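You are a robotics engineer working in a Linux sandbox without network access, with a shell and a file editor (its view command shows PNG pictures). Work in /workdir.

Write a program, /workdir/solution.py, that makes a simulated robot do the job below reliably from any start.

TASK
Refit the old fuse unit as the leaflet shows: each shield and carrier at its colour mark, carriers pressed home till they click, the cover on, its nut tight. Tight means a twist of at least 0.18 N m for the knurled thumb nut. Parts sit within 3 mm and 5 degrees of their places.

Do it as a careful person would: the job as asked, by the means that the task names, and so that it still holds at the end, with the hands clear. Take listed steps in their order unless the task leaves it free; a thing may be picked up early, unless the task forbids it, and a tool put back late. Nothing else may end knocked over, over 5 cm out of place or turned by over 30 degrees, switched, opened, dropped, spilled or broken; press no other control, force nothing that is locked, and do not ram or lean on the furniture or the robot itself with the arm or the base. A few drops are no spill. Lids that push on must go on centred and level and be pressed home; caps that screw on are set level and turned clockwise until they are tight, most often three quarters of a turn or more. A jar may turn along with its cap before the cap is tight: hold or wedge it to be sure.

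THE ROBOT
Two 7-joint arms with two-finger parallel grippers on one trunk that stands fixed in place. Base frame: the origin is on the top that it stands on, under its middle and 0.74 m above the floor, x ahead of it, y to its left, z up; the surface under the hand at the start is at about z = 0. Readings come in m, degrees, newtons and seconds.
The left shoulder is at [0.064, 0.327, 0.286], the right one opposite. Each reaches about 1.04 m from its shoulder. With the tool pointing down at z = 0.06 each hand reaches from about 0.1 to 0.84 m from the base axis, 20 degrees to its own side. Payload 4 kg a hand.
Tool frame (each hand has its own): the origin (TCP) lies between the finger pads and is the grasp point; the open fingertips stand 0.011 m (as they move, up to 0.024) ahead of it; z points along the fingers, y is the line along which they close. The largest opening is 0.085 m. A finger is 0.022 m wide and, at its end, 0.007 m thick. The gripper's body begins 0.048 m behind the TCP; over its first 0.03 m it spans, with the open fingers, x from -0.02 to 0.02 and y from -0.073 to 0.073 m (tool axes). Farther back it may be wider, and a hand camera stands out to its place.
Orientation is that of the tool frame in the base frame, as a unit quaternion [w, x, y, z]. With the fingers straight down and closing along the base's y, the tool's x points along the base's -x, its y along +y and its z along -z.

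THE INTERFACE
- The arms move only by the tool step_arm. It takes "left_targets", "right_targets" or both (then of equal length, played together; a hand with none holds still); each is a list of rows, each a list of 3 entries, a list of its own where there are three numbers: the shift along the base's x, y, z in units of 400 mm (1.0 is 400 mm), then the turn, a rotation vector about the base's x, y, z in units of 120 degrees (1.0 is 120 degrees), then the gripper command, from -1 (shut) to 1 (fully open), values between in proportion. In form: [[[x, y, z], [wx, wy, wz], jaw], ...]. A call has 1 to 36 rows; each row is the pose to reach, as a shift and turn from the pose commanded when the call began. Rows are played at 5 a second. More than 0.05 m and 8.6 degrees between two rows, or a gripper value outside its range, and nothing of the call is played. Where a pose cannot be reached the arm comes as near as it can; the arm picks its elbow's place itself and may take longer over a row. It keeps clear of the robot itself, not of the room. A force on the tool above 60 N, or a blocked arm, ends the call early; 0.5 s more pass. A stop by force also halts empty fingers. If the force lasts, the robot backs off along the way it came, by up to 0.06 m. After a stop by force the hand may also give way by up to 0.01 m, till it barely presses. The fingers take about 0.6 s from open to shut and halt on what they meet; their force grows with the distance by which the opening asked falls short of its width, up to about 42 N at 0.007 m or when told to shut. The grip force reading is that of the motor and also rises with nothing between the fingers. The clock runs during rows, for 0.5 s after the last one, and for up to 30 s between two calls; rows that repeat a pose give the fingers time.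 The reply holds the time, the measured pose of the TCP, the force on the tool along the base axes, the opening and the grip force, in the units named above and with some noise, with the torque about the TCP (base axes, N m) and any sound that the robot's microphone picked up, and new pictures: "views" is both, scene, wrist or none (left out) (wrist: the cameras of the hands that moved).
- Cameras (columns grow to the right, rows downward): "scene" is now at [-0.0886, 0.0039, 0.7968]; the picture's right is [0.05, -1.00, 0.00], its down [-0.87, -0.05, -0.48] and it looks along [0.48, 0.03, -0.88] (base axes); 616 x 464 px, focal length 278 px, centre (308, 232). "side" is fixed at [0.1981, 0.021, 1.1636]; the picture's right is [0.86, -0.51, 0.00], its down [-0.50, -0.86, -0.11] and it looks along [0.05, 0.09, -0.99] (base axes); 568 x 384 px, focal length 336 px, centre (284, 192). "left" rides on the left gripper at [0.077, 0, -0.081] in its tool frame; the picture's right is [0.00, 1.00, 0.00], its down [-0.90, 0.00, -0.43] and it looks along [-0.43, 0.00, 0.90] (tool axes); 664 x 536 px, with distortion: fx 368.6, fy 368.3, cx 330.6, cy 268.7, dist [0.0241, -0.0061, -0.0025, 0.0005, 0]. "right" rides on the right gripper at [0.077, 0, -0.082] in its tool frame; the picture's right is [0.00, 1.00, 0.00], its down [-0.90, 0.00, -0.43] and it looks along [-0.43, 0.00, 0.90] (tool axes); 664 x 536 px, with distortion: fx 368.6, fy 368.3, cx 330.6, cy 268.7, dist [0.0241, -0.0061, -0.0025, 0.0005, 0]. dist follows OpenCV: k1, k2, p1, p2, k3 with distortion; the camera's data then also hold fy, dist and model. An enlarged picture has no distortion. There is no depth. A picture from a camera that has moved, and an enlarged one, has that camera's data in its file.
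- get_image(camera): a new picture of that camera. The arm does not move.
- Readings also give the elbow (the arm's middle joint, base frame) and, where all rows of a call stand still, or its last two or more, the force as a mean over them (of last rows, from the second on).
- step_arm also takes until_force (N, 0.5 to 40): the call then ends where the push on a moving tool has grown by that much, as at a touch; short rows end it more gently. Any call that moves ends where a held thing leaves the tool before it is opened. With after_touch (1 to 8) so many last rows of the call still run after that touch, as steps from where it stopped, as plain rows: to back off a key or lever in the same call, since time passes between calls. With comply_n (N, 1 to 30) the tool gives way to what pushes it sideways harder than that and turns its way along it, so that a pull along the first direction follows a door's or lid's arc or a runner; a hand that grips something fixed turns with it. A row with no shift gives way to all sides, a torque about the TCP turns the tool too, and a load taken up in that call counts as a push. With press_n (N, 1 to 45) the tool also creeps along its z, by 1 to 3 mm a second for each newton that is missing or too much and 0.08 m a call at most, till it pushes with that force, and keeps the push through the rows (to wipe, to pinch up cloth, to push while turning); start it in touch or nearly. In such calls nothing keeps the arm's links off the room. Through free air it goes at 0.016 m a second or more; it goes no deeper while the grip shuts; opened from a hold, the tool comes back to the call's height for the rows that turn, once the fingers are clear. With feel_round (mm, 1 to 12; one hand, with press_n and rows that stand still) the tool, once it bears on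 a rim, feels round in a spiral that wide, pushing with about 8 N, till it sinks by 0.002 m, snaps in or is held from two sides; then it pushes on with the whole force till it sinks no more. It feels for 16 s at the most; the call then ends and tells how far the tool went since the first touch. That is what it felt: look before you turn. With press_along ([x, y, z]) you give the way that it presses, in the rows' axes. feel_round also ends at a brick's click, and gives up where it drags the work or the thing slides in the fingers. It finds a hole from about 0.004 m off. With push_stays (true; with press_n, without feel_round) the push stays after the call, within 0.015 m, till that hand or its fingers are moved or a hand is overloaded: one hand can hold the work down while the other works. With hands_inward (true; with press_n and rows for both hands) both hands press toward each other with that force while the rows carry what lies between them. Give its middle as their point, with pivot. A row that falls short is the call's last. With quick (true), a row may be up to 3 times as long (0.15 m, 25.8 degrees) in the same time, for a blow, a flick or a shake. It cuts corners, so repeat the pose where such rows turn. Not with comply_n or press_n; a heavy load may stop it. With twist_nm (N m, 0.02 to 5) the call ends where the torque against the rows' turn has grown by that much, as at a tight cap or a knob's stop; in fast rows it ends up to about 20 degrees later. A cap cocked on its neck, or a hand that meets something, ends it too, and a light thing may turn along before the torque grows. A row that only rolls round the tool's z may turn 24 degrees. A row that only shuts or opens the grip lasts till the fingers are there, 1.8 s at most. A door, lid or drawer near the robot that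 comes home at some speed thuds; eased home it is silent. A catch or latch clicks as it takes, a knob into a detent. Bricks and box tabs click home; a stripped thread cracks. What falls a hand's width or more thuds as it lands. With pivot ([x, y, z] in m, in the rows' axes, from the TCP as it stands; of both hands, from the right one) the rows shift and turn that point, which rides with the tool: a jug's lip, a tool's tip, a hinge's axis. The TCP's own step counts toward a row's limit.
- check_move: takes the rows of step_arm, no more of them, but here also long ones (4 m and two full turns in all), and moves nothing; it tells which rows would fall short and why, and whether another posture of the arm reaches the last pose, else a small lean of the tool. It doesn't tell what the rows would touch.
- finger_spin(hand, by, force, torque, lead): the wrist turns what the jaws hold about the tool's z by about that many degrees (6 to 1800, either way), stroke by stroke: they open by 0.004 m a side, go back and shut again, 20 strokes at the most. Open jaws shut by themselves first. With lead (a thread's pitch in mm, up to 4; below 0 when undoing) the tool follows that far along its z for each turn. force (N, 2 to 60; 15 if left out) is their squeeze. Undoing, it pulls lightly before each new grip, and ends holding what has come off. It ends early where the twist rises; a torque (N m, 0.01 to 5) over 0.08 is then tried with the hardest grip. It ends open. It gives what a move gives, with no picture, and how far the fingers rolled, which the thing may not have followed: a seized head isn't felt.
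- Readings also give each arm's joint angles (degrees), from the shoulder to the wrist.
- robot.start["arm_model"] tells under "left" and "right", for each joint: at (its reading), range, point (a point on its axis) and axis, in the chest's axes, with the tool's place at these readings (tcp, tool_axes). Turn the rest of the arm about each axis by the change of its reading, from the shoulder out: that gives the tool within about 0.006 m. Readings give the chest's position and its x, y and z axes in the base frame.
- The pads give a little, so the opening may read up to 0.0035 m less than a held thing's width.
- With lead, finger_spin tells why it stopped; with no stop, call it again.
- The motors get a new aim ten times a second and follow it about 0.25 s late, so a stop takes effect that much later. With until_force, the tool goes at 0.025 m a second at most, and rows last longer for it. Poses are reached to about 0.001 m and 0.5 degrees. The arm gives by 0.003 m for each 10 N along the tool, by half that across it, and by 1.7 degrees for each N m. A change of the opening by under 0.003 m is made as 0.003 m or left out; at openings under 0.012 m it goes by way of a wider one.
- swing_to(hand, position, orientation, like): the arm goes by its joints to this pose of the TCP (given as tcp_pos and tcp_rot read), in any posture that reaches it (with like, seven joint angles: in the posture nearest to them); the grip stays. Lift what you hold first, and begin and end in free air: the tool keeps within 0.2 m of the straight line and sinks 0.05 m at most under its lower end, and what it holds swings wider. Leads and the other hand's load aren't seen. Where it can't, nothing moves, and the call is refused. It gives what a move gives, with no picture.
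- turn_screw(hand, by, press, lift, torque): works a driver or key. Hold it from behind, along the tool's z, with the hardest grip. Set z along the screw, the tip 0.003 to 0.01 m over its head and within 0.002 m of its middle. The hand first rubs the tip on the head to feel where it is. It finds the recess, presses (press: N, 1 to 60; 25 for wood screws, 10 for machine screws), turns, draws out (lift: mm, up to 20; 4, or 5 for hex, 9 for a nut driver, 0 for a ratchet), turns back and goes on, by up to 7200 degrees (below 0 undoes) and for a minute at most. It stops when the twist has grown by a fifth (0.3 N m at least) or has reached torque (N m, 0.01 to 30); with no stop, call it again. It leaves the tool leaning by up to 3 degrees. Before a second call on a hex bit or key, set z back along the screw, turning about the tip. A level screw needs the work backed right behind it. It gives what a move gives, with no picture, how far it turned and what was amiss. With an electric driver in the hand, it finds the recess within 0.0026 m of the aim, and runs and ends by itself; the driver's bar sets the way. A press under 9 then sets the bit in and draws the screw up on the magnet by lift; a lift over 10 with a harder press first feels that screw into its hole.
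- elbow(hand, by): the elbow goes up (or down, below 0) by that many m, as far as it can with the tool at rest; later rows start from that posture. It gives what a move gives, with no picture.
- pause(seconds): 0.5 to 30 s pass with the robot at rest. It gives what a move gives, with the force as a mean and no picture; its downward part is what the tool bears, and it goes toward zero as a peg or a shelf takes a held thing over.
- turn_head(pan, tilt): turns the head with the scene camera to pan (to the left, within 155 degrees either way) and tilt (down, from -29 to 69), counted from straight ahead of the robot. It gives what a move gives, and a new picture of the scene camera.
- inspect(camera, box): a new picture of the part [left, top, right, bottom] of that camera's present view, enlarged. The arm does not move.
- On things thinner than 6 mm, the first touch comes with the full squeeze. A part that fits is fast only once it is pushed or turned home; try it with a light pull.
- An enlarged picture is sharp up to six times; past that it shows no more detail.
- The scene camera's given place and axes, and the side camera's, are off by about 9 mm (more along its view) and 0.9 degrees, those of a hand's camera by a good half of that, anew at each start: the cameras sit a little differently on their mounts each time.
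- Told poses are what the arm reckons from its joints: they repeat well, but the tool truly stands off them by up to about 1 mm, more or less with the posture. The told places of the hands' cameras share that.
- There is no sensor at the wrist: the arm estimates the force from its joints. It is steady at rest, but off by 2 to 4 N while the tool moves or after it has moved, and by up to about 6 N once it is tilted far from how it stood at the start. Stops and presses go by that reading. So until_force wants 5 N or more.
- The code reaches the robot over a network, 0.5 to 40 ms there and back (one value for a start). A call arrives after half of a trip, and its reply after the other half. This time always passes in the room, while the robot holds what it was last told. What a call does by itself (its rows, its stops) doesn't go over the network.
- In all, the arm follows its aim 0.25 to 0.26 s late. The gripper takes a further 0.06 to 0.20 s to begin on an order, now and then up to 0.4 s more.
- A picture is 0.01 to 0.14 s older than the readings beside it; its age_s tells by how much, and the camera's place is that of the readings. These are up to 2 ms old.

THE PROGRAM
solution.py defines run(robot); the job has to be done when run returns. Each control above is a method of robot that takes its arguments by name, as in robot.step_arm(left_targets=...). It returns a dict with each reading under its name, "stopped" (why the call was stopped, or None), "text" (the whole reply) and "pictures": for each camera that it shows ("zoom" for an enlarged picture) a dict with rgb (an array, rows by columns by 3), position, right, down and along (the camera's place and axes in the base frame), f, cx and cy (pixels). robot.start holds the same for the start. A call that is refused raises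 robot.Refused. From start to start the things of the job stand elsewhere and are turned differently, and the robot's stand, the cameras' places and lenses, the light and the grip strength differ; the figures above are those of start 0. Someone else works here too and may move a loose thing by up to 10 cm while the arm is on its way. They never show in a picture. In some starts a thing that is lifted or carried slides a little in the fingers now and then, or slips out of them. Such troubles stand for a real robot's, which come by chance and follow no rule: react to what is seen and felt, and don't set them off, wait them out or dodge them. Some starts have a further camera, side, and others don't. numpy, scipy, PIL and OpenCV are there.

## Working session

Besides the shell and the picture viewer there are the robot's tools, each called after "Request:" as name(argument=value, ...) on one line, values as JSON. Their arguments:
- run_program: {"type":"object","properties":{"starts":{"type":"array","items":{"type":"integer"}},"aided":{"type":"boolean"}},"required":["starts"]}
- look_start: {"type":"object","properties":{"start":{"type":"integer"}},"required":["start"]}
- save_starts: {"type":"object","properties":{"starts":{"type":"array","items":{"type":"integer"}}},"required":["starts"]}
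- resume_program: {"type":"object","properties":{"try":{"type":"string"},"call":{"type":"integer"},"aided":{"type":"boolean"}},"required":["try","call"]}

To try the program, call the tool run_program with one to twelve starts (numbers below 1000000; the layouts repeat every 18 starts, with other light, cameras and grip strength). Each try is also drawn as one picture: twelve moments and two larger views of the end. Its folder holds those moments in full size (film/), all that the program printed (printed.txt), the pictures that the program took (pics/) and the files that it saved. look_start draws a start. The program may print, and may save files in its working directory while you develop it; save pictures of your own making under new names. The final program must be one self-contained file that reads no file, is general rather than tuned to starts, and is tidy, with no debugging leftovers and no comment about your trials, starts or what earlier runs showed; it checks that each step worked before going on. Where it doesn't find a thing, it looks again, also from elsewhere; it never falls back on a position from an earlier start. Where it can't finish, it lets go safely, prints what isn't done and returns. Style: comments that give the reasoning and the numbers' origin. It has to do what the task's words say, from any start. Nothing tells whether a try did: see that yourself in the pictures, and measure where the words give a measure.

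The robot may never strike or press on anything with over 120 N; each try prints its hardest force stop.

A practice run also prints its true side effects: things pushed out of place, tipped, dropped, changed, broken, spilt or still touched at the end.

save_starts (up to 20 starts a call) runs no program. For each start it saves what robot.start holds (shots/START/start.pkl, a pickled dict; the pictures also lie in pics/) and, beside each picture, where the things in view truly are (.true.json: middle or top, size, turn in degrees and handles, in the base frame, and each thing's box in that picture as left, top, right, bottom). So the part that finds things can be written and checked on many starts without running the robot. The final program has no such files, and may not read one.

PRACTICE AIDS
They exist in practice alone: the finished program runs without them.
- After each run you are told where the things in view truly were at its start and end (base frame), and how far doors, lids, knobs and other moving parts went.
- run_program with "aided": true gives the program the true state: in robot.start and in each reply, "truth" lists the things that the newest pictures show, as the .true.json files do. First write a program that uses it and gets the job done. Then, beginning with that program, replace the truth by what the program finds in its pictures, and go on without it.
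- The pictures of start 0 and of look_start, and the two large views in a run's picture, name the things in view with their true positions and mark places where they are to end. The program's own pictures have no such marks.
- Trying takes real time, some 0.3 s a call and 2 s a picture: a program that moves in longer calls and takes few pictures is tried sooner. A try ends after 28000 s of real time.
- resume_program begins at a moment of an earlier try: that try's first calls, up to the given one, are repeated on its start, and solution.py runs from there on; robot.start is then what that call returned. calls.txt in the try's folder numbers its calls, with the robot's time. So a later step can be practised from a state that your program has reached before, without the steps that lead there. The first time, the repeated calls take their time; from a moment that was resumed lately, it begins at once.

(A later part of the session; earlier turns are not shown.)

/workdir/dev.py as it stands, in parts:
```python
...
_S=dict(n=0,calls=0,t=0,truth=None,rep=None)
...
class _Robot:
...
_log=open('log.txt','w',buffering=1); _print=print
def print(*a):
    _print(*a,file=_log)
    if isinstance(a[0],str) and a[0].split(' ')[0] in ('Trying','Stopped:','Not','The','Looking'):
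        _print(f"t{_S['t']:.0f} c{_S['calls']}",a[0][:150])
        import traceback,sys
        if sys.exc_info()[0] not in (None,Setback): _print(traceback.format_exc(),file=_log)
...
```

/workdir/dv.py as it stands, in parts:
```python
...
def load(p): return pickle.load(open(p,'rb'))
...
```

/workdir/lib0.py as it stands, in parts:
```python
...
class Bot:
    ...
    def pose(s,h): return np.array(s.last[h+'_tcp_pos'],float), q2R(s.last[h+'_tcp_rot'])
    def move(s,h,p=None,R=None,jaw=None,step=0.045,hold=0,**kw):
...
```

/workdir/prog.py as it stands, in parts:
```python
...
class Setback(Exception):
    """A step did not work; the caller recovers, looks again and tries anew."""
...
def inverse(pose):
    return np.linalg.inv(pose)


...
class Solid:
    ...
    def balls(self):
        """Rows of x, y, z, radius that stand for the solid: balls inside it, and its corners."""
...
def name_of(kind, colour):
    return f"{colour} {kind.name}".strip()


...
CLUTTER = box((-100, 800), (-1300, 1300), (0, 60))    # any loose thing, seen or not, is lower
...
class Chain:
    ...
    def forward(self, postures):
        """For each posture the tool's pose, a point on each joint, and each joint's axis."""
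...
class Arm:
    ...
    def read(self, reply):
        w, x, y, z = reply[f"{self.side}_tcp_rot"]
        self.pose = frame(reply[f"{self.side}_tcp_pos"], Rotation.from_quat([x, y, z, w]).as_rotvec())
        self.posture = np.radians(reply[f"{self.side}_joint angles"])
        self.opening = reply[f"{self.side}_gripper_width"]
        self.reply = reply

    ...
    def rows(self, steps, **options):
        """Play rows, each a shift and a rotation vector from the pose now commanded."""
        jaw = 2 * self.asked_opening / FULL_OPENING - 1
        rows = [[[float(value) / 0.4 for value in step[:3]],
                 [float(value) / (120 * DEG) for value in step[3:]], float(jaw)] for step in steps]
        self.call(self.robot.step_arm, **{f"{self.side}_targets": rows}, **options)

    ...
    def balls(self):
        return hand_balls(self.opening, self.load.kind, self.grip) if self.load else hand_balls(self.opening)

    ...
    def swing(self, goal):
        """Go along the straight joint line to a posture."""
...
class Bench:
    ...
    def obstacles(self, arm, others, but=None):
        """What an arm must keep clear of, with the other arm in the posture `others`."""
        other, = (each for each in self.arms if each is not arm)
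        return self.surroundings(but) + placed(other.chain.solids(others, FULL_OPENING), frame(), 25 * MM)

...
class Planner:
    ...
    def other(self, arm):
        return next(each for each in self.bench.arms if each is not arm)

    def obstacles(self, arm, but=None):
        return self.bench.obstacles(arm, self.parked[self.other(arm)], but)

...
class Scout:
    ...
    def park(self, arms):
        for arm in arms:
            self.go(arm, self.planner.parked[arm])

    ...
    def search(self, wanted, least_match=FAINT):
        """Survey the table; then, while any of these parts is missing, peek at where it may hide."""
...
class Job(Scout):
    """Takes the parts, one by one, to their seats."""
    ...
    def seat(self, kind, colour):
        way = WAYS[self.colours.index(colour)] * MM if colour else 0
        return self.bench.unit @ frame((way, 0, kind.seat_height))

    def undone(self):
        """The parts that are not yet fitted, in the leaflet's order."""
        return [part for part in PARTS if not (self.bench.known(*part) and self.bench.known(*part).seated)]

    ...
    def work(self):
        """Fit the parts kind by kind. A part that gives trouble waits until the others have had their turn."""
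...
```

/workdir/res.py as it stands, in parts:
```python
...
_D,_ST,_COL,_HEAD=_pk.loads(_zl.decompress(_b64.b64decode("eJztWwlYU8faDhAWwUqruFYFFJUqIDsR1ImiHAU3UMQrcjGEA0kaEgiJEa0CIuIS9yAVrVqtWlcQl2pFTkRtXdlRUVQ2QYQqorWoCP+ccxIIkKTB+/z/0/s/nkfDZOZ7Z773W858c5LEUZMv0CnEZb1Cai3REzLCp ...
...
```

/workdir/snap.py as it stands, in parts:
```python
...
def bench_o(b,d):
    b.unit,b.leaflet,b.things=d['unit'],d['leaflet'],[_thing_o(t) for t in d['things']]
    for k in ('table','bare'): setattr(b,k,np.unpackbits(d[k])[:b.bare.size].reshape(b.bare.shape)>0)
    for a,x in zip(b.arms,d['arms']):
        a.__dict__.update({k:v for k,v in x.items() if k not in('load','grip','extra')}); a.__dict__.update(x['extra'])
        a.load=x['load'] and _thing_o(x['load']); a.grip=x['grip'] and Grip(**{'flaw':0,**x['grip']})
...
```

View /workdir/v/a.png

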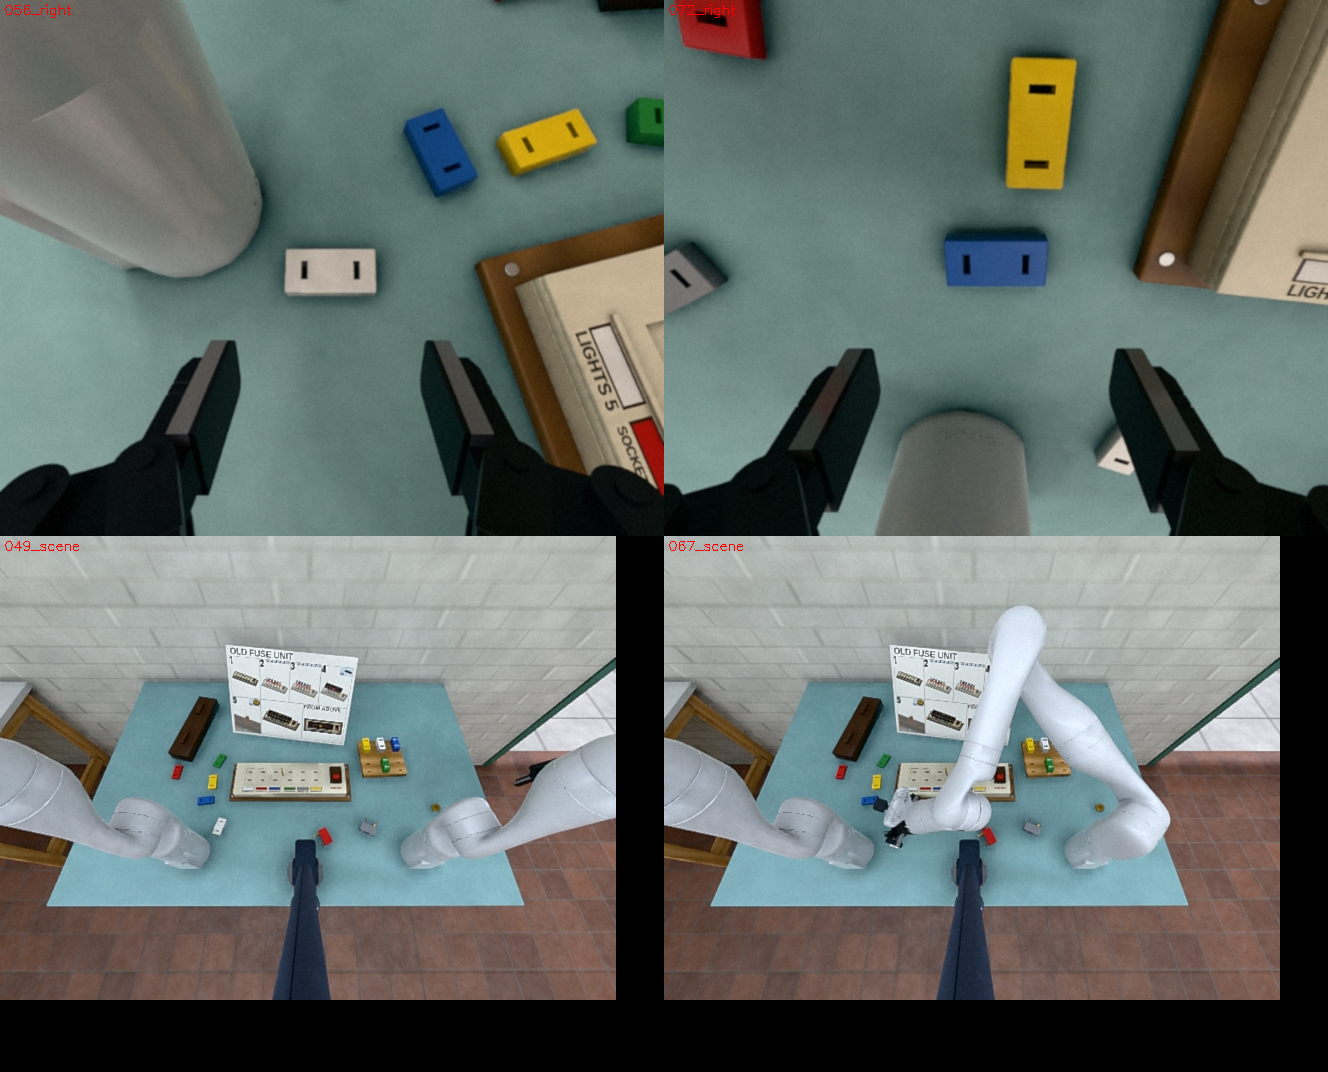

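```bash
cd /workdir && for s in 57 61 62; do echo $s; awk '{printf "%s:%s ",$1,substr($4,1,2)}' runs/032_start$s/calls.txt | sed 's/[0-9]*:st /./g' | cut -c1-2200; done; grep -h "left the fingers" runs/02[0-9]_start*/printed.txt runs/03*_start*/printed.txt | sort | uniq -c
```

```text
57
1:sw 2:sw 3:sw 4:tu 5:ge 6:in 7:sw 8:sw 9:ge 10:sw 11:ge 12:sw 13:ge 14:sw 15:sw 16:sw 17:sw 18:ge 19:sw 20:ge 21:sw 22:ge 23:sw 24:sw 25:ge 26:in 27:in 28:in 29:in 30:in 31:in 32:sw 33:ge 34:sw 35:sw 36:ge 37:ge .39:sw 40:sw 41:sw 42:ge ......49:ge .51:ge 52:sw 53:ge .........63:ge .....69:ge .71:sw 72:ge ........81:ge .83:sw 84:sw 85:sw 86:sw 87:sw 88:ge ......95:ge .97:ge 98:sw 99:ge .........109:ge .....115:ge .117:sw 118:sw 119:sw 120:ge ......127:ge .129:ge 130:sw 131:ge .........141:ge .....147:ge .149:sw 150:sw 151:ge ......158:ge .160:ge 161:sw 162:ge .........172:ge .174:sw 175:sw 176:ge ......183:ge .185:ge 186:sw 187:ge .........197:ge .....203:ge .205:sw 206:ge ......213:ge .215:ge 216:sw 217:ge .........227:ge .....233:ge .235:sw 236:sw 237:sw 238:sw 239:sw 240:ge ......247:ge .249:ge 250:sw 251:ge .........261:ge .....267:ge .269:sw 270:ge ......277:ge .279:ge 280:sw 281:ge .........291:ge ......298:ge .300:sw 301:ge ......308:ge .310:ge 311:sw 312:ge .........322:ge ......329:ge .331:sw 332:ge ......339:ge .341:ge 342:sw 343:ge .........353:ge .......361:ge .363:sw 364:sw 365:ge ......372:ge .374:ge 375:sw 376:sw 377:ge ...381:sw 382:ge 383:ge .385:sw 386:ge ......393:ge .395:ge 396:sw 397:ge .........407:ge ......414:ge .416:sw 417:sw 418:ge ......425:ge .427:ge 428:sw 429:ge .........439:ge .441:sw 442:sw 443:ge ......450:ge .452:ge 453:sw 454:sw 455:ge .........465:ge .467:sw 468:ge ......475:ge .477:ge 478:sw 479:sw 480:ge ..........491:ge .......499:ge .501:sw 502:ge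 ......509:ge .511:ge 512:sw 513:sw 514:ge .........524:ge .526:sw 527:ge ......534:ge .536:ge 537:sw 538:sw 539:ge .........549:ge .......557:ge .559:sw 560:sw 561:sw 562:sw 563:ge ......570:ge .572:ge 573:sw 574:ge .........584:ge .....590:ge .592:sw 593:sw 594:sw 595:ge ......602:ge .604:ge 605:sw 606:ge ..........617:ge .619:sw ..622:fi .624:fi .626:fi .628:fi .630:fi .632:fi .634:fi .636:fi .638:fi .640:fi .642:fi .644:fi .646:fi .648:fi .650:fi .652:fi .654:fi .656:fi .658:fi .660:fi ..........671:sw 672:sw 
61
1:sw 2:sw 3:sw 4:tu 5:ge 6:in 7:sw 8:sw 9:ge 10:sw 11:ge 12:sw 13:ge 14:sw 15:sw 16:sw 17:sw 18:ge 19:sw 20:ge 21:sw 22:ge 23:sw 24:sw 25:ge 26:in 27:in 28:in 29:in 30:in 31:in 32:sw 33:ge 34:sw 35:ge 36:ge .38:sw 39:sw 40:sw 41:ge ......48:ge .50:ge 51:sw 52:sw 53:ge 54:ge .56:sw 57:ge ........66:ge 67:sw 68:ge ......75:ge .77:ge 78:sw 79:ge .........89:ge .....95:ge .97:sw 98:ge ......105:ge .107:ge 108:sw 109:ge .........119:ge .....125:ge .127:sw 128:ge ......135:ge .137:ge 138:sw 139:ge ..........150:ge .....156:ge .158:sw 159:sw 160:sw 161:ge ......168:ge .170:ge 171:sw 172:ge .........182:ge .....188:ge .190:sw 191:ge ......198:ge .200:ge 201:sw 202:ge .........212:ge .....218:ge .220:sw 221:ge 222:sw ......229:ge .231:ge 232:sw 233:ge .........243:ge .....249:ge .251:sw 252:sw 253:sw 254:ge ......261:ge .263:ge 264:sw 265:sw 266:ge .........276:ge .278:sw 279:sw 280:sw 281:sw 282:sw 283:ge ......290:ge .292:sw 293:ge 294:ge .296:sw 297:sw 298:ge ......305:ge .307:ge 308:sw 309:ge .........319:ge ......326:ge .328:sw 329:ge ......336:ge .338:ge 339:sw 340:ge .........350:ge ......357:ge .359:sw 360:sw 361:ge ......368:ge .370:ge 371:sw 372:sw 373:ge .........383:ge .385:sw 386:ge ......393:ge .395:ge 396:sw 397:sw 398:ge .........408:ge ......415:ge .417:sw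 418:sw 419:sw 420:ge ......427:ge .429:ge 430:sw 431:sw 432:ge .........442:ge .444:sw 445:sw 446:ge ......453:ge .455:ge 456:sw 457:sw 458:sw 459:ge .........469:ge ......476:ge .478:sw 479:sw 480:sw 481:sw 482:ge ......489:ge .491:ge 492:sw 493:sw 494:ge .........504:ge .506:sw 507:sw 508:ge ......515:ge .517:ge 518:sw 519:sw 520:ge .........530:ge .......538:ge .540:sw 541:ge ......548:ge .550:ge 551:sw 552:sw 553:ge .........563:ge .565:sw 566:sw 567:ge ......574:ge .576:ge 577:sw 578:ge .........588:ge ......595:ge .597:sw 598:sw 599:sw 600:sw 601:ge ......608:ge .610:ge 611:sw 612:sw 613:ge .........623:ge .....629:ge .631:sw 632:sw 633:sw 634:ge ......641:ge .643:ge 644:sw 645:sw 646:ge ..........657:ge .659:sw ..662:fi .664:fi .666:fi .668:fi .670:fi .672:fi .674:fi .676:fi .678:fi .680:fi .682:fi .684:fi .686:fi .688:fi .690:fi .692:fi .694:fi .696:fi .698:fi ..........709:sw 710:sw 
62
1:sw 2:sw 3:sw 4:tu 5:ge 6:in 7:sw 8:ge 9:sw 10:ge 11:sw 12:ge 13:sw 14:sw 15:sw 16:sw 17:ge 18:sw 19:ge 20:sw 21:ge 22:sw 23:sw 24:ge 25:in 26:in 27:in 28:in 29:in 30:in 31:sw 32:ge 33:ge .35:sw 36:ge ......43:ge .45:ge 46:sw 47:ge .........57:ge .59:sw 60:ge ......67:ge .69:ge 70:sw 71:ge .........81:ge .....87:ge .89:sw 90:ge ......97:ge .99:ge 100:sw 101:ge .........111:ge .....117:ge .119:sw 120:sw 121:sw 122:sw 123:ge ......130:ge .132:ge 133:sw 134:sw 135:sw 136:ge .........146:ge .148:sw 149:ge ......156:ge .158:ge 159:sw 160:sw 161:ge ..........172:ge .....178:ge .180:sw 181:sw 182:sw 183:sw 184:ge ......191:ge .193:ge 194:sw 195:ge .........205:ge .....211:ge .213:sw 214:sw 215:ge ......222:ge .224:ge 225:sw 226:ge .........236:ge .238:sw 239:ge ......246:ge .248:ge 249:sw 250:ge .........260:ge .....266:ge .268:sw 269:ge ......276:ge .278:ge 279:sw 280:ge .........290:ge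 .....296:ge .298:sw 299:ge .......307:ge .309:ge 310:sw 311:sw 312:ge .........322:ge .324:sw 325:sw 326:sw 327:sw 328:sw 329:ge ......336:ge .338:sw 339:sw 340:ge 341:ge .343:sw 344:sw 345:sw 346:sw 347:ge ......354:ge .356:ge 357:sw 358:ge .........368:ge ......375:ge .377:sw 378:ge ......385:ge .387:ge 388:sw 389:ge .........399:ge ......406:ge .408:sw 409:ge ......416:ge .418:ge 419:sw 420:ge .........430:ge ......437:ge .439:sw 440:ge ......447:ge .449:ge 450:sw 451:sw 452:sw 453:sw 454:ge .........464:ge .466:sw 467:ge ......474:ge .476:ge 477:sw 478:ge .........488:ge ......495:ge .497:sw 498:ge ......505:ge .507:ge 508:sw 509:sw 510:ge .........520:ge .522:sw 523:sw 524:ge ......531:ge .533:ge 534:sw 535:ge .........545:ge ......552:ge .554:sw 555:ge ......562:ge .564:ge 565:sw 566:sw 567:ge .........577:ge .579:sw 580:sw 581:ge ......588:ge .590:ge 591:sw 592:sw 593:ge .........603:ge .605:sw 606:ge ......613:ge .615:ge 616:sw 617:ge .........627:ge ......634:ge .636:sw 637:ge ......644:ge .646:ge 647:sw 648:ge .........658:ge .....664:ge .666:sw 667:ge ......674:ge .676:ge 677:sw 678:sw 679:ge .........689:ge .691:sw 692:ge ......699:ge .701:ge 702:sw 703:ge ..........714:ge .716:sw ..719:fi .721:fi .723:fi .725:fi .727:fi .729:fi .731:fi .733:fi .735:fi .737:fi .739:fi .741
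      3 Trying again: the blue carrier left the fingers
      2 Trying again: the cover left the fingers
      2 Trying again: the green carrier left the fingers
      2 Trying again: the grey carrier left the fingers
      1 Trying again: the grey shield left the fingers
      4 Trying again: the red carrier left the fingers
      1 Trying again: the white carrier left the fingers
      2 Trying again: the white shield left the fingers
      2 Trying again: the yellow shield left the fingers
      1 t1003 c74 Trying again: the nut left the fingers
      1 t1041 c625 Trying again: the cover left the fingers
      1 t1140 c702 Trying again: the nut left the fingers
      1 t1156 c73 Trying again: the nut left the fingers
      1 t1162 c708 Trying again: the nut left the fingers
      1 t239 c137 Trying again: the blue shield left the fingers
      1 t300 c171 Trying again: the blue shield left the fingers
      1 t303 c186 Trying again: the blue shield left the fingers
      1 t351 c204 Trying again: the red shield left the fingers
      1 t355 c198 Trying again: the red shield left the fingers
      1 t370 c217 Trying again: the blue shield left the fingers
      1 t375 c217 Trying again: the blue shield left the fingers
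      1 t409 c253 Trying again: the yellow carrier left the fingers
      1 t462 c271 Trying again: the red carrier left the fingers
      1 t499 c303 Trying again: the white carrier left the fingers
      1 t540 c326 Trying again: the yellow carrier left the fingers
      1 t554 c327 Trying again: the yellow carrier left the fingers
      1 t608 c364 Trying again: the green carrier left the fingers
      1 t625 c375 Trying again: the yellow carrier left the fingers
      1 t636 c403 Trying again: the grey carrier left the fingers
      1 t659 c419 Trying again: the blue carrier left the fingers
      1 t728 c462 Trying again: the blue carrier left the fingers
      1 t776 c474 Trying again: the red carrier left the fingers
      1 t798 c520 Trying again: the cover left the fingers
      1 t875 c545 Trying again: the blue carrier left the fingers
      1 t940 c569 Trying again: the nut left the fingers
```

```bash
cd /workdir; cat dev.py mkres.py; echo ----; cat res.py | cut -c1-200 | head -30; echo ---; cat x1.py; cat lg.sh; cat build.py
```

```text
# ---- dev only: logging
np.set_printoptions(precision=1,suppress=True,linewidth=220)
_S=dict(n=0,calls=0,t=0,truth=None,rep=None)
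def _save(tag,bench,view=None,**kw):
    _S['n']+=1
    _pk.dump(dict(tag=tag,bench=bench_d(bench),view=view and view_d(view),calls=_S['calls'],t=_S['t'],truth=_S['truth'],**kw),open(f"s{_S['n']:03d}_{tag}.pkl",'wb'))
    return f"[s{_S['n']} c{_S['calls']} t{_S['t']:.0f}]"
def _wrap(cls,name):
    def deco(f):
        old=getattr(cls,name); setattr(cls,name,lambda *a,**k: f(old,*a,**k))
    return deco
class _Robot:
    def __init__(s,r): s.r=r; s.start=r.start; s.Refused=r.Refused
    def __getattr__(s,n):
        def f(**k):
            rep=getattr(s.r,n)(**k); _S['calls']+=1; _S['t']=rep.get('time_s',_S['t'])
            if rep.get('truth'): _S['truth']=rep['truth']
            if rep.get('heard'): print('   heard',rep['heard'],n,'c',_S['calls'])
            if rep.get('stopped'): print('   stopped:',rep['stopped'].split(';')[0][8:150],n,'c',_S['calls'])
            return rep
        return f
def _lie(t):
    z=t.pose[2,:3]; i=np.argmax(np.abs(z)); return 'SEF'[i] if i<2 or z[2]>0 else 'O'
def _short(t): return f"{t.colour[:1]+t.colour[-1:]}.{t.kind.name[:2]}{_lie(t)}({t.place[0]*1e3:.0f},{t.place[1]*1e3:.0f},{t.place[2]*1e3:.0f}|{t.match:.2f})"
@_wrap(Bench,'study')
def _(old,b,view,*a,**k):
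    tag=_save('study' if not k else 'glance',b,view,k=k); t0=_tm.process_time(); f=old(b,view,*a,**k)
    print(tag,'study' if not k else f'glance lf{b.leaflet[:2,3]*1e3}',f'{_tm.process_time()-t0:.1f}s',' '.join(map(_short,f))); return f
_locate=locate_unit
def locate_unit(view,near):
    _save('locate',_S['bench'],view); return _locate(view,near)
@_wrap(Scout,'calibrate_hand')
def _(old,s,arm):
    v=old(s,arm); print('calib',arm.side,len(v),arm.correction[:3,3]*1e3,rotation_vector(arm.correction)/DEG*10,'unit',s.bench.unit[:3,3]*1e3,round(rotation_vector(s.bench.unit)[2]/DEG,2),'t',_S['t']); return v
@_wrap(Scout,'__init__')
def _(old,s,robot):
    old(s,robot); _S['bench']=s.bench; _S['scout']=s
    _pk.dump({k:(v if k!='pictures' else {c:{**p,'rgb':p['rgb'][:4,:4]} for c,p in v.items()}) for k,v in robot.start.items()},open('start.pkl','wb'))
@_wrap(Scout,'peek')
def _(old,s,target):
    print('peek',target*1e3); return old(s,target)
_log=open('log.txt','w',buffering=1); _print=print
def print(*a):
    _print(*a,file=_log)
    if isinstance(a[0],str) and a[0].split(' ')[0] in ('Trying','Stopped:','Not','The','Looking'):
        _print(f"t{_S['t']:.0f} c{_S['calls']}",a[0][:150])
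        import traceback,sys
        if sys.exc_info()[0] not in (None,Setback): _print(traceback.format_exc(),file=_log)
def _d6(P): return f"{P[:3,3]*1e3} {rotation_vector(P)/DEG}"
def _F(arm): return np.array(arm.reply[arm.side+'_ft_force'])
@_wrap(Job,'advance')
def _(old,j,kind,colour):
    print(_save('advance',j.bench,colours=j.colours,head=j.head_correction),'=== advance',colour,kind.name); return old(j,kind,colour)
@_wrap(Planner,'next_move')
def _(old,p,thing,seat,*a,**k):
    t0=_tm.process_time()
    try: m=old(p,thing,seat,*a,**k)
    except Setback: print(_save('noplan',p.bench,thing=_thing_d(thing),seat=seat),'NO PLAN',_short(thing),f'{_tm.process_time()-t0:.0f}s'); raise
    k=m.pick; print('   plan',_short(thing),k.arm.side,'FINAL' if m.final else f'stage {m.goal[:3,3]*1e3}',f'lean {k.grip.lean/DEG:.0f} w{k.grip.width*1e3:.0f} o{k.opening*1e3:.0f} flaw{k.grip.flaw:.1f} {_tm.process_time()-t0:.1f}s'); return m
_fit=fit_thing
def fit_thing(*a,**k):
    r=_fit(*a,**k); _S['fits']=_S.get('fits',[])[-150:]+[r]; return r
@_wrap(Job,'measure_load')
def _(old,j,arm,view,lifted=True):
    tag=_save('load',j.bench,view); g=arm.grip.pose.copy(); _S['fits']=[]; r=old(j,arm,view,lifted)
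    print(tag,'  load' if lifted else '  taken',arm.load,'shift',(arm.grip.pose[:3,3]-g[:3,3])*1e3,rotation_vector(arm.grip.pose@inverse(g))/DEG,'share',round(max(f[1] for f in _S['fits']),2),len(_S['fits']),'w',arm.opening); return r
@_wrap(Bench,'measure_unit')
def _(old,b,view):
    P=old(b,view); print('   unit',_d6(inverse(b.unit)@P)); return P
@_wrap(Job,'aim')
def _(old,j,arm,goal):
    P=old(j,arm,goal)
    if arm.load.kind is CARRIER: print('   aim',_d6(inverse(j.bench.unit)@P@inverse(goal)@j.bench.unit@frame((inverse(j.bench.unit)@goal)[:3,3]*[1,0,0])),'share',round(_S['fits'][-1][1],2))
    return P
@_wrap(Job,'lower')
def _(old,j,arm,goal,*a):
    old(j,arm,goal,*a); g=j.height_over(arm,goal); print('   lower gap',round(g*1e3,1),'off',_d6(inverse(goal)@arm.pose@arm.grip.pose),'F',_F(arm),'t',_S['t'])
@_wrap(Job,'let_go')
def _(old,j,arm):
    print('   let go',arm.side,(inverse(j.bench.unit)@arm.pose@arm.grip.pose)[:3,3]*1e3); return old(j,arm)
@_wrap(Job,'check')
def _(old,j,arm,thing,seat):
    look=arm.look
    def l(): v=look(); _S['tag']=_save('check',j.bench,v,thing=_thing_d(thing),seat=seat); return v
    arm.look=l
    try: old(j,arm,thing,seat)
    finally: del arm.look; P,s=_S['fits'][-1]; print(_S['tag'],'  check',_d6(inverse(seat)@P),round(s,2))
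@_wrap(Job,'press')
def _(old,j,arm,kind,seat):
    h=old(j,arm,kind,seat); print('   PRESS',kind.name,round(h*1e3,1)); return h
@_wrap(Arm,'call')
def _(old,arm,control,**k):
    z=arm.pose[2,3]
    old(arm,control,**k)
    if k.get('press_n',0)>14 or 'feel_round' in k or 'by' in k or _S.get('verbose'): print('   call',{a:b for a,b in k.items() if 'targets' not in a and a not in('press_along','hand')},f'z {z*1e3:.1f}->',arm.pose[:3,3]*1e3,_F(arm),np.degrees(arm.posture).round(),[l[:80] for l in arm.reply['text'].split('\n') if not l.startswith(('left_','right_','time_s','chest','head','left joints','right joints','truth','stopped','heard'))])
_run=run
def run(robot):
    import traceback
    t0=_tm.time()
    try: _run(_Robot(robot))
    except Exception: _print(traceback.format_exc()[-900:])
    _print('real',round(_tm.time()-t0),'cpu',round(_tm.process_time()),'sim',_S['t'])
@_wrap(Arm,'swing')
def _(old,arm,goal):
    q=arm.posture
    try: old(arm,goal)
    except Setback as e:
        P=arm.chain.forward(np.linspace(q,goal,9))[0][:,:3,3]*1e3
        print('   SWING FAILED',arm.side,np.degrees(q).round(),np.degrees(goal).round(),P[0].round(),P[-1].round(),P[:,2].round(),e); raise
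# mkres.py run start snap  -> res.py : restores the Job from a snapshot when resuming (dev only)
import sys,glob,pickle,base64,zlib
run=f'/workdir/runs/{int(sys.argv[1]):03d}_start{sys.argv[2]}'; i=int(sys.argv[3])
d=pickle.load(open(glob.glob(f'{run}/s{i:03d}_*.pkl')[0],'rb')); d['view']=None; d['truth']=None
adv=[f for f in sorted(glob.glob(f'{run}/s*_advance.pkl'))][0]; a=pickle.load(open(adv,'rb'))
st=pickle.load(open(f'{run}/start.pkl','rb')); st.pop('truth',None)
blob=base64.b64encode(zlib.compress(pickle.dumps((d,st,a['colours'],a['head'])))).decode()
open('/workdir/res.py','w').write(f'''
import base64 as _b64, zlib as _zl
_D,_ST,_COL,_HEAD=_pk.loads(_zl.decompress(_b64.b64decode("{blob}")))
def _resume(robot):
    r=_Robot(robot); r.start=_ST; j=Job(r); bench_o(j.bench,_D['bench']); j.colours,j.head_correction=_COL,_HEAD
    rep=r.pause(seconds=0.5)
    for a in j.arms: a.read(rep)
    return j
def _body(j): j.work(); j.park(j.arms); print("The end",j.undone() and len(j.undone()))
def run(robot):
    import traceback
    try: _body(_resume(robot))
    except Exception: _print(traceback.format_exc()[-900:])
''')
print('resume at call',d['calls'],'t',d['t'])
----

import base64 as _b64, zlib as _zl
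_D,_ST,_COL,_HEAD=_pk.loads(_zl.decompress(_b64.b64decode("eJztWwlYU8faDhAWwUqruFYFFJUqIDsR1ImiHAU3UMQrcjGEA0kaEgiJEa0CIuIS9yAVrVqtWlcQl2pFTkRtXdlRUVQ2QYQqorWoCP+ccxIIkKTB+/z/0/s/nkfDZOZ7Z773W858c5LEU
def _resume(robot):
    r=_Robot(robot); r.start=_ST; j=Job(r); bench_o(j.bench,_D['bench']); j.colours,j.head_correction=_COL,_HEAD
    rep=r.pause(seconds=0.5)
    for a in j.arms: a.read(rep)
    return j
def _body(j): j.work(); j.park(j.arms); print("The end",j.undone() and len(j.undone()))
def run(robot):
    import traceback
    try: _body(_resume(robot))
    except Exception: _print(traceback.format_exc()[-900:])
---
def _body(j):
    def st(arm):
        j.start_thread=lambda arm: None
        t=j.let_go(arm); j.bench.forget(t); arm.fallen=t
        raise Setback('TEST: left on the stud')
    j.start_thread=st
    j.work(); j.park(j.arms); print('The end',j.undone())
#!/bin/bash
# lg.sh run start pattern before after : log excerpt
grep -v "study [0-9.]*s *$" runs/$(printf %03d $1)_start$2/log.txt | grep -v "glance lf" | grep -B${4:-6} -A${5:-3} -E "$3" | cut -c1-${W:-190}
import glob,sys
# usage: build.py [dev.py]  -> solution.py (modules, then optional dev overrides)
src=''.join(open(f).read() for f in sorted(glob.glob('/workdir/src/*.py')))
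open('/workdir/prog.py','w').write(src)
open('/workdir/solution.py','w').write(src+''.join('\n\n'+open(f).read() for f in sys.argv[1:]))
```

```bash
cd /workdir && cat > mkres2.py <<'E'
# mkres2.py run:start:snap ... (snap 'a' = first advance, 'c' = first carrier, 'v' = cover) -> res.py holding all those states
import sys,glob,pickle,base64,zlib,re
A=[]
for arg in sys.argv[1:]:
    r,s,i=arg.split(':'); run=f'/workdir/runs/{int(r):03d}_start{s}'
    if not i.isdigit():
        i=re.search(r'\[s(\d+) c\d+ t\d+\] === advance .*'+dict(a='shield',c='carrier',v='cover',n='nut')[i],open(run+'/log.txt').read()).group(1)
    d=pickle.load(open(glob.glob(f'{run}/s{int(i):03d}_*.pkl')[0],'rb')); d['view']=None; d['truth']=None
    a=pickle.load(open(sorted(glob.glob(f'{run}/s*_advance.pkl'))[0],'rb'))
    st=pickle.load(open(f'{run}/start.pkl','rb')); st.pop('truth',None)
    A.append((d,st,a['colours'],a['head'],int(s))); print(arg,'resume at call',d['calls'],'t',round(d['t'],1))
blob=base64.b64encode(zlib.compress(pickle.dumps(A))).decode()
open('/workdir/res.py','w').write(f'''
import base64 as _b64, zlib as _zl
_ALL=_pk.loads(_zl.decompress(_b64.b64decode("{blob}")))
def _resume(robot):
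    r=_Robot(robot); rep=r.pause(seconds=0.5)
    _D,_ST,_COL,_HEAD,_S['start']=min(_ALL,key=lambda a:sum(np.abs(np.degrees(x['posture'])-rep[s+'_joint angles']).sum() for x,s in zip(a[0]['bench']['arms'],('left','right')))+abs(a[0]['t']-rep['time_s'])*.01)
    r.start=_ST; j=Job(r); bench_o(j.bench,_D['bench']); j.colours,j.head_correction=_COL,_HEAD
    for a in j.arms: a.read(rep)
    return j
def _body(j): j.work(); j.park(j.arms); print("The end",[name_of(*p) for p in j.undone()])
def run(robot):
    import traceback
    try: _body(_resume(robot))
    except Exception: _print(traceback.format_exc()[-900:])
''')
E
cat > x2.py <<'E'
# dev only: recovery practice. Lets each part go once, on the last stretch of its way to the seat.
_SEED=1; _DONE=set(); _KINDS_DROP=('shield','carrier','cover','nut')
_carry=Job.carry
def _carry2(j,arm,move):
    key=str(arm.load)
    if not move.final or key in _DONE or arm.load.kind.name not in _KINDS_DROP: return _carry(j,arm,move)
    _DONE.add(key); g=np.random.default_rng([_SEED,_S['start'],len(_DONE)])
    j.attempt=arm,move.goal@inverse(arm.grip.pose); j.park([j.planner.other(arm)])
    solids=j.bench.obstacles(arm,j.planner.other(arm).posture,but=arm.load)+[CLUTTER]
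    route=[arm.posture]+arm.route(arm.posture,move.end,arm.balls(),solids,1000)
    for q in route[1:-1]: arm.swing(q)
    L=np.linspace(route[-2],route[-1],60); P=arm.chain.forward(L)[0][:,:3,3]
    d=np.linalg.norm((P-P[-1])[:,:2],axis=1); k=np.argmin(np.abs(d-g.uniform(0,.14)))
    if k>0: arm.swing(L[k])
    w=min(arm.opening+.008,.085)
    j.robot.step_arm(**{arm.side+'_targets':[[[0,0,0],[0,0,0],2*w/.085-1]]*3})
    print('DROP',key,(inverse(j.bench.unit)@arm.pose@arm.grip.pose)[:3,3]*1e3)
    arm.rows(np.zeros((2,6)))
    raise Setback('TEST: still held')
Job.carry=_carry2
_note=Job.note
def _note2(j,reason):
    if 'left the fingers' in str(reason):
        _log.write(f'quiet: {reason}\n')
        if j.attempt: j.planner.failed.append(j.attempt)
        j.attempt=None
    else: _note(j,reason)
Job.note=_note2
E
python3 mkres2.py 28:30:a 28:31:a 28:32:a 28:33:a && python3 build.py snap.py dev.py res.py x2.py
```

```text
28:30:a resume at call 36 t 96.2
28:31:a resume at call 42 t 106.9
28:32:a resume at call 36 t 91.0
28:33:a resume at call 36 t 86.9
```

Request:
resume_program(try="runs/028_start30", call=36, aided=true)

```text
start 30: the program ran to its end; ended at 486 s after 244 calls; force stops 0; side effects: fu shield1 is still touched; picture: runs/033_start30/film.png
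truly, at the start (base frame, m): fuse shield middle [0.132, -0.006, 0.006], turned 177.0 degrees; fuse shield middle [0.386, 0.129, 0.006], turned -30.0 degrees; fuse shield middle [0.125, 0.087, 0.006], turned -18.0 degrees; fuse shield middle [0.232, 0.102, 0.006], turned -84.0 degrees; fuse shield middle [0.092, 0.176, 0.006], turned 54.0 degrees; fuse shield middle [0.255, 0.216, 0.006], turned -41.0 degrees; fuse cover middle [0.523, 0.152, 0.029], turned -67.0 degrees; fuse carrier middle [0.346, -0.458, 0.026], turned -90.0 degrees; fuse carrier middle [0.189, -0.36, 0.011], turned -54.0 degrees; fuse carrier middle [0.466, -0.52, 0.011], turned 97.0 degrees; fuse carrier middle [0.264, -0.458, 0.026], turned -90.0 degrees; fuse carrier middle [0.264, -0.511, 0.026], turned -90.0 degrees; fuse carrier middle [0.414, -0.336, 0.011], turned 172.0 degrees; knurled thumb nut middle [0.221, -0.582, 0.008], turned -29.0 degrees; carrier holder middle [0.305, -0.458, 0.011], turned -90.0 degrees; fuse unit leaflet middle [0.577, -0.229, 0.133], turned -82.0 degrees
truly, at the end (base frame, m): fuse shield middle [0.291, 0.129, 0.006], turned 105.0 degrees; fuse shield middle [0.296, -0.059, 0.123], turned -90.0 degrees; fuse shield middle [0.184, -0.015, 0.006], turned 175.0 degrees; fuse shield middle [0.294, -0.149, 0.044], turned -90.0 degrees; fuse shield middle [0.305, -0.204, 0.048], turned 87.0 degrees; fuse shield middle [0.435, -0.114, 0.006], turned -85.0 degrees; fuse cover middle [0.523, 0.152, 0.029], turned -67.0 degrees; fuse carrier middle [0.346, -0.458, 0.026], turned -90.0 degrees; fuse carrier middle [0.189, -0.36, 0.011], turned -54.0 degrees; fuse carrier middle [0.466, -0.52, 0.011], turned 97.0 degrees; fuse carrier middle [0.264, -0.458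, 0.026], turned -90.0 degrees; fuse carrier middle [0.264, -0.511, 0.026], turned -90.0 degrees; fuse carrier middle [0.414, -0.336, 0.011], turned 172.0 degrees; knurled thumb nut middle [0.221, -0.582, 0.008], turned -29.0 degrees; fuse unit leaflet middle [0.577, -0.229, 0.133], turned -83.0 degrees; carrier holder middle [0.305, -0.458, 0.011], turned -90.0 degrees
t485 c239 Trying again: the red shield does not go in
t485 c240 Trying again: no free spot for the red shield
t485 c241 Trying again: no free spot for the red shield
t485 c242 Trying again: no free spot for the red shield
t485 c243 Trying again: no free spot for the red shield
t485 c244 Trying again: no free spot for the red shield
f.enter(arm, move.goal)
    ~~~~~~~~~~^^^^^^^^^^^^^^^^
  File "solution.py", line 2123, in enter
    raise Setback(f"the {arm.load} does not go in")
<run_path>.Setback: the red shield does not go in

During handling of the above exception, another exception occurred:

Traceback (most recent call last):
  File "solution.py", line 2465, in run
    try: _body(_resume(robot))
         ~~~~~^^^^^^^^^^^^^^^^
  File "solution.py", line 2462, in _body
    def _body(j): j.work(); j.park(j.arms); print("The end",[name_of(*p) for p in j.undone()])
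                  ~~~~~~^^
  File "solution.py", line 2297, in work
    self.recover()
    ~~~~~~~~~~~~^^
  File "solution.py", line 2266, in recover
    self.empty(arm)
    ~~~~~~~~~~^^^^^
  File "solution.py", line 2259, in empty
    raise Setback(f"the {arm.side} hand cannot be brought clear")
<run_path>.Setback: the right hand cannot be brought clear
```

Request:
resume_program(try="runs/028_start31", call=42, aided=true)

```text
start 31: the program ran to its end; ended at 322 s after 144 calls; force stops 0; side effects: fu shield3 is still touched; picture: runs/034_start31/film.png
truly, at the start (base frame, m): fuse shield middle [0.163, -0.034, 0.006], turned 18.0 degrees; fuse shield middle [0.352, 0.363, 0.006], turned 171.0 degrees; fuse shield middle [0.068, 0.1, 0.006], turned 137.0 degrees; fuse shield middle [0.209, 0.114, 0.006], turned -165.0 degrees; fuse shield middle [0.289, 0.315, 0.006], turned -15.0 degrees; fuse shield middle [0.278, 0.222, 0.006], turned 172.0 degrees; fuse cover middle [0.425, 0.154, 0.029], turned -75.0 degrees; fuse carrier middle [0.346, -0.458, 0.026], turned -90.0 degrees; fuse carrier middle [0.164, -0.34, 0.011], turned 84.0 degrees; fuse carrier middle [0.346, -0.511, 0.026], turned -90.0 degrees; fuse carrier middle [0.119, -0.436, 0.011], turned -169.0 degrees; fuse carrier middle [0.129, -0.51, 0.011], turned -93.0 degrees; fuse carrier middle [0.346, -0.405, 0.026], turned -90.0 degrees; knurled thumb nut middle [0.245, -0.62, 0.008], turned -59.0 degrees; fuse unit leaflet middle [0.501, -0.27, 0.133], turned -94.0 degrees; carrier holder middle [0.305, -0.458, 0.011], turned -90.0 degrees
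truly, at the end (base frame, m): 
t321 c139 Trying again: the green shield does not go in
t321 c140 Trying again: no free spot for the green shield
t321 c141 Trying again: no free spot for the green shield
t321 c142 Trying again: no free spot for the green shield
t321 c143 Trying again: no free spot for the green shield
t321 c144 Trying again: no free spot for the green shield
.enter(arm, move.goal)
    ~~~~~~~~~~^^^^^^^^^^^^^^^^
  File "solution.py", line 2123, in enter
    raise Setback(f"the {arm.load} does not go in")
<run_path>.Setback: the green shield does not go in

During handling of the above exception, another exception occurred:

Traceback (most recent call last):
  File "solution.py", line 2465, in run
    try: _body(_resume(robot))
         ~~~~~^^^^^^^^^^^^^^^^
  File "solution.py", line 2462, in _body
    def _body(j): j.work(); j.park(j.arms); print("The end",[name_of(*p) for p in j.undone()])
                  ~~~~~~^^
  File "solution.py", line 2297, in work
    self.recover()
    ~~~~~~~~~~~~^^
  File "solution.py", line 2266, in recover
    self.empty(arm)
    ~~~~~~~~~~^^^^^
  File "solution.py", line 2259, in empty
    raise Setback(f"the {arm.side} hand cannot be brought clear")
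<run_path>.Setback: the left hand cannot be brought clear
```

```bash
cd /workdir && W=170 ./lg.sh 33 30 "DROP|does not go in" 1 5 | tail -75
```

```text
[s4 c13 t117]   taken white shield shift [ 0.1  0.2 -0.2] [ 0.1 -0.1 -0.1] share 1.0 3 w 0.052
DROP white shield [-117.4  -31.3   74.2]
quiet: the white shield left the fingers
peek [264.   -6.5   0. ]
[s6 c20 t127] study 0.8s .coF(524,154,20|0.46) rd.shF(386,130,6|1.00) gn.shF(232,103,6|0.64) be.shF(125,89,6|0.99) gy.shF(92,177,6|0.84)
[s7 c20 t127] === advance green shield
   plan gn.shF(232,103,6|0.75) right FINAL lean 0 w52 o74 flaw0.0 0.1s
--
[s16 c61 t190]   taken green shield shift [ 0.4  0.3 -0.1] [-0.  -0.3  0. ] share 0.97 3 w 0.052
DROP green shield [-25.2   6.9  82. ]
quiet: the green shield left the fingers
peek [302.5 -97.6   0. ]
[s18 c68 t199] study 1.0s .coF(524,156,20|0.21) gn.shF(294,-74,44|0.98) be.shF(125,89,6|1.00) gy.shF(92,178,6|0.81)
[s19 c68 t199] === advance red shield
   plan rd.shF(386,130,6|1.00) right FINAL lean 0 w52 o74 flaw0.0 0.2s
--
[s22 c76 t213]   taken red shield shift [-0.2  0.2 -0.3] [ 0. -0.  0.] share 1.0 3 w 0.052
DROP red shield [-105.4   23.9   79.4]
quiet: the red shield left the fingers
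peek [319.2 -18.6   0. ]
[s24 c83 t223] study 1.6s .coF(524,155,20|0.41) rd.shF(289,23,44|0.97) gn.shF(294,-75,44|0.98) be.shF(125,89,6|0.99) gy.shF(91,178,6|0.81)
[s25 c83 t223] === advance blue shield
   plan be.shF(125,89,6|0.99) right FINAL lean 0 w52 o74 flaw0.0 0.2s
--
[s28 c94 t239]   taken blue shield shift [ 0.2  0.2 -0.2] [-0.   0.3  0.1] share 0.95 3 w 0.052
DROP blue shield [-131.5  -64.8   65.7]
quiet: the blue shield left the fingers
peek [230.7   7.4   0. ]
[s30 c101 t247] study 1.8s rd.shF(290,22,44|0.95) gn.shF(294,-76,44|0.97) be.shF(184,-14,6|0.81) we.shF(291,131,6|0.89) yw.shF(255,218,6|1.00)
[s31 c101 t247] === advance yellow shield
   plan yw.shF(255,218,6|1.00) right FINAL lean 0 w52 o74 flaw0.0 0.2s
--
[s34 c112 t264]   taken yellow shield shift [ 0.1  0.2 -0.3] [ 0. -0. -0.] share 1.0 3 w 0.052
DROP yellow shield [-14.5  56.   85.4]
quiet: the yellow shield left the fingers
peek [ 351.3 -109.1    0. ]
[s36 c119 t273] study 1.9s rd.shF(289,24,44|0.62) gn.shF(293,-74,44|0.97) be.shF(184,-14,6|0.83) gy.shF(92,177,6|0.52) yw.shF(435,-112,6|0.72)
[s37 c119 t273] === advance grey shield
   plan gy.shF(91,178,6|0.81) right FINAL lean 0 w52 o74 flaw0.0 0.1s
--
[s40 c130 t300]   taken grey shield shift [ 0.1  0.3 -0.3] [ 0.   0.1 -0. ] share 0.91 3 w 0.052
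DROP grey shield [60.3  0.4 81.9]
quiet: the grey shield left the fingers
peek [ 295.8 -184.     0. ]
[s42 c137 t310] study 1.7s rd.caS(185,-351,11|0.65) gn.shF(295,-75,44|0.99) yw.shF(436,-113,6|0.83) yw.caS(424,-336,11|0.84)
[s43 c137 t310] === advance green shield
   plan gn.shF(295,-75,44|0.99) right stage [420. 100.   6.] lean 10 w26 o40 flaw0.7 0.5s
--
[s66 c238 t483]   load red shield shift [ 0.1  0.  -0.1] [-0.   0.2  0. ] share 1.0 3 w 0.052
Trying again: the red shield does not go in
Trying again: no free spot for the red shield
Trying again: no free spot for the red shield
Trying again: no free spot for the red shield
Trying again: no free spot for the red shield
Trying again: no free spot for the red shield
```

```bash
cd /workdir && W=170 ./lg.sh 34 31 "DROP|does not go in|lower gap" 2 4 | tail -50
```

```text
[s16 c47 t175]   taken blue shield shift [-0.9  0.  -0.4] [ 0.  -0.4 -0. ] share 1.0 3 w 0.052
DROP blue shield [-50.7 -11.6  80.2]
quiet: the blue shield left the fingers
peek [283.8 -74.4   0. ]
[s18 c54 t184] study 1.2s .coF(426,155,20|0.20) gn.shF(295,-44,44|0.99) be.shF(278,-124,44|0.95) we.shF(190,-63,6|0.78)
[s19 c54 t184] === advance yellow shield
--
   plan yw.shF(278,221,6|1.00) right FINAL lean 0 w52 o74 flaw0.0 0.2s
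[s22 c65 t201]   taken yellow shield shift [-0.6  0.  -0.3] [-0.  -0.3  0.1] share 1.0 3 w 0.052
DROP yellow shield [36.8 44.8 87. ]
quiet: the yellow shield left the fingers
peek [ 340.4 -161.7    0. ]
[s24 c72 t211] study 1.2s gn.shF(294,-44,44|0.73) be.shF(277,-123,44|0.59) we.shF(190,-63,6|0.84) yw.shF(390,-164,6|0.54)
[s25 c72 t211] === advance grey shield
--
[s28 c83 t228]   taken grey shield shift [-0.6  0.  -0.3] [-0.  -0.2  0. ] share 0.89 3 w 0.052
   heard thud step_arm c 87
DROP grey shield [-51.5  69.7  91.1]
quiet: the grey shield left the fingers
peek [364.9 -73.4   0. ]
[s30 c90 t239] study 1.3s .coF(425,155,20|0.14) gn.shF(294,-45,44|0.99) be.shF(277,-124,44|0.65) we.shF(190,-63,6|0.93) yw.shF(390,-164,6|0.71)
[s31 c90 t239] === advance red shield
--
   plan rd.shF(352,363,6|0.96) left FINAL lean 0 w52 o74 flaw0.0 0.1s
[s34 c103 t264]   taken red shield shift [ 0.2  0.  -0. ] [-0.  -0.1  0. ] share 1.0 3 w 0.052
DROP red shield [-137.3   53.3   74.8]
quiet: the red shield left the fingers
peek [348.8  12.5   0. ]
[s36 c110 t274] study 4.7s .coF(426,155,20|0.40) rd.shF(386,-1,6|0.97) gn.shF(294,-47,44|0.95) we.shF(191,-63,6|0.90)
[s37 c110 t274] === advance green shield
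--
   unit [ 0.4 -0.2 -0.2] [ 0.  -0.   0.2]
   stopped: in row 4 (left hand): the force on the tool changed by as much as was asked step_arm c 127
   lower gap 15.6 off [-1.4 -0.8 15.6] [0.3 0.2 0. ] F [0.7 0.4 1.8] t 306.9
[s43 c128 t307]   load green shield shift [ 0.4  0.  -0.6] [-0.   0.5  0.1] share 1.0 3 w 0.052
[s44 c130 t308]   load green shield shift [ 0.  -0.  -0.1] [-0.   0.1  0. ] share 0.88 3 w 0.052
   unit [ 0.3 -0.3 -0. ] [ 0.  -0.   0.2]
   stopped: in row 4 (left hand): the force on the tool changed by as much as was asked step_arm c 132
   lower gap 16.0 off [-0.3 -0.6 16. ] [ 0.1 -0.3 -0.1] F [-1.3  0.1 -0.4] t 313.0
[s45 c133 t313]   load green shield shift [ 0.1  0.  -0.1] [-0.   0.1  0. ] share 1.0 3 w 0.052
[s46 c135 t314]   load green shield shift [-0. -0. -0.] [0.  0.4 0. ] share 0.91 3 w 0.052
   unit [ 0.2 -0.1 -0.1] [ 0.  -0.   0.2]
   stopped: in row 4 (left hand): the force on the tool changed by as much as was asked step_arm c 137
   lower gap 16.4 off [-1.4  0.2 16.4] [ 0.1  0.1 -0.2] F [ 0.5 -0.8 -0.2] t 319.2
[s47 c138 t319]   load green shield shift [ 0.1  0.  -0. ] [ 0.  -0.3 -0. ] share 1.0 3 w 0.052
Trying again: the green shield does not go in
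Trying again: no free spot for the green shield
Trying again: no free spot for the green shield
Trying again: no free spot for the green shield
Trying again: no free spot for the green shield
```

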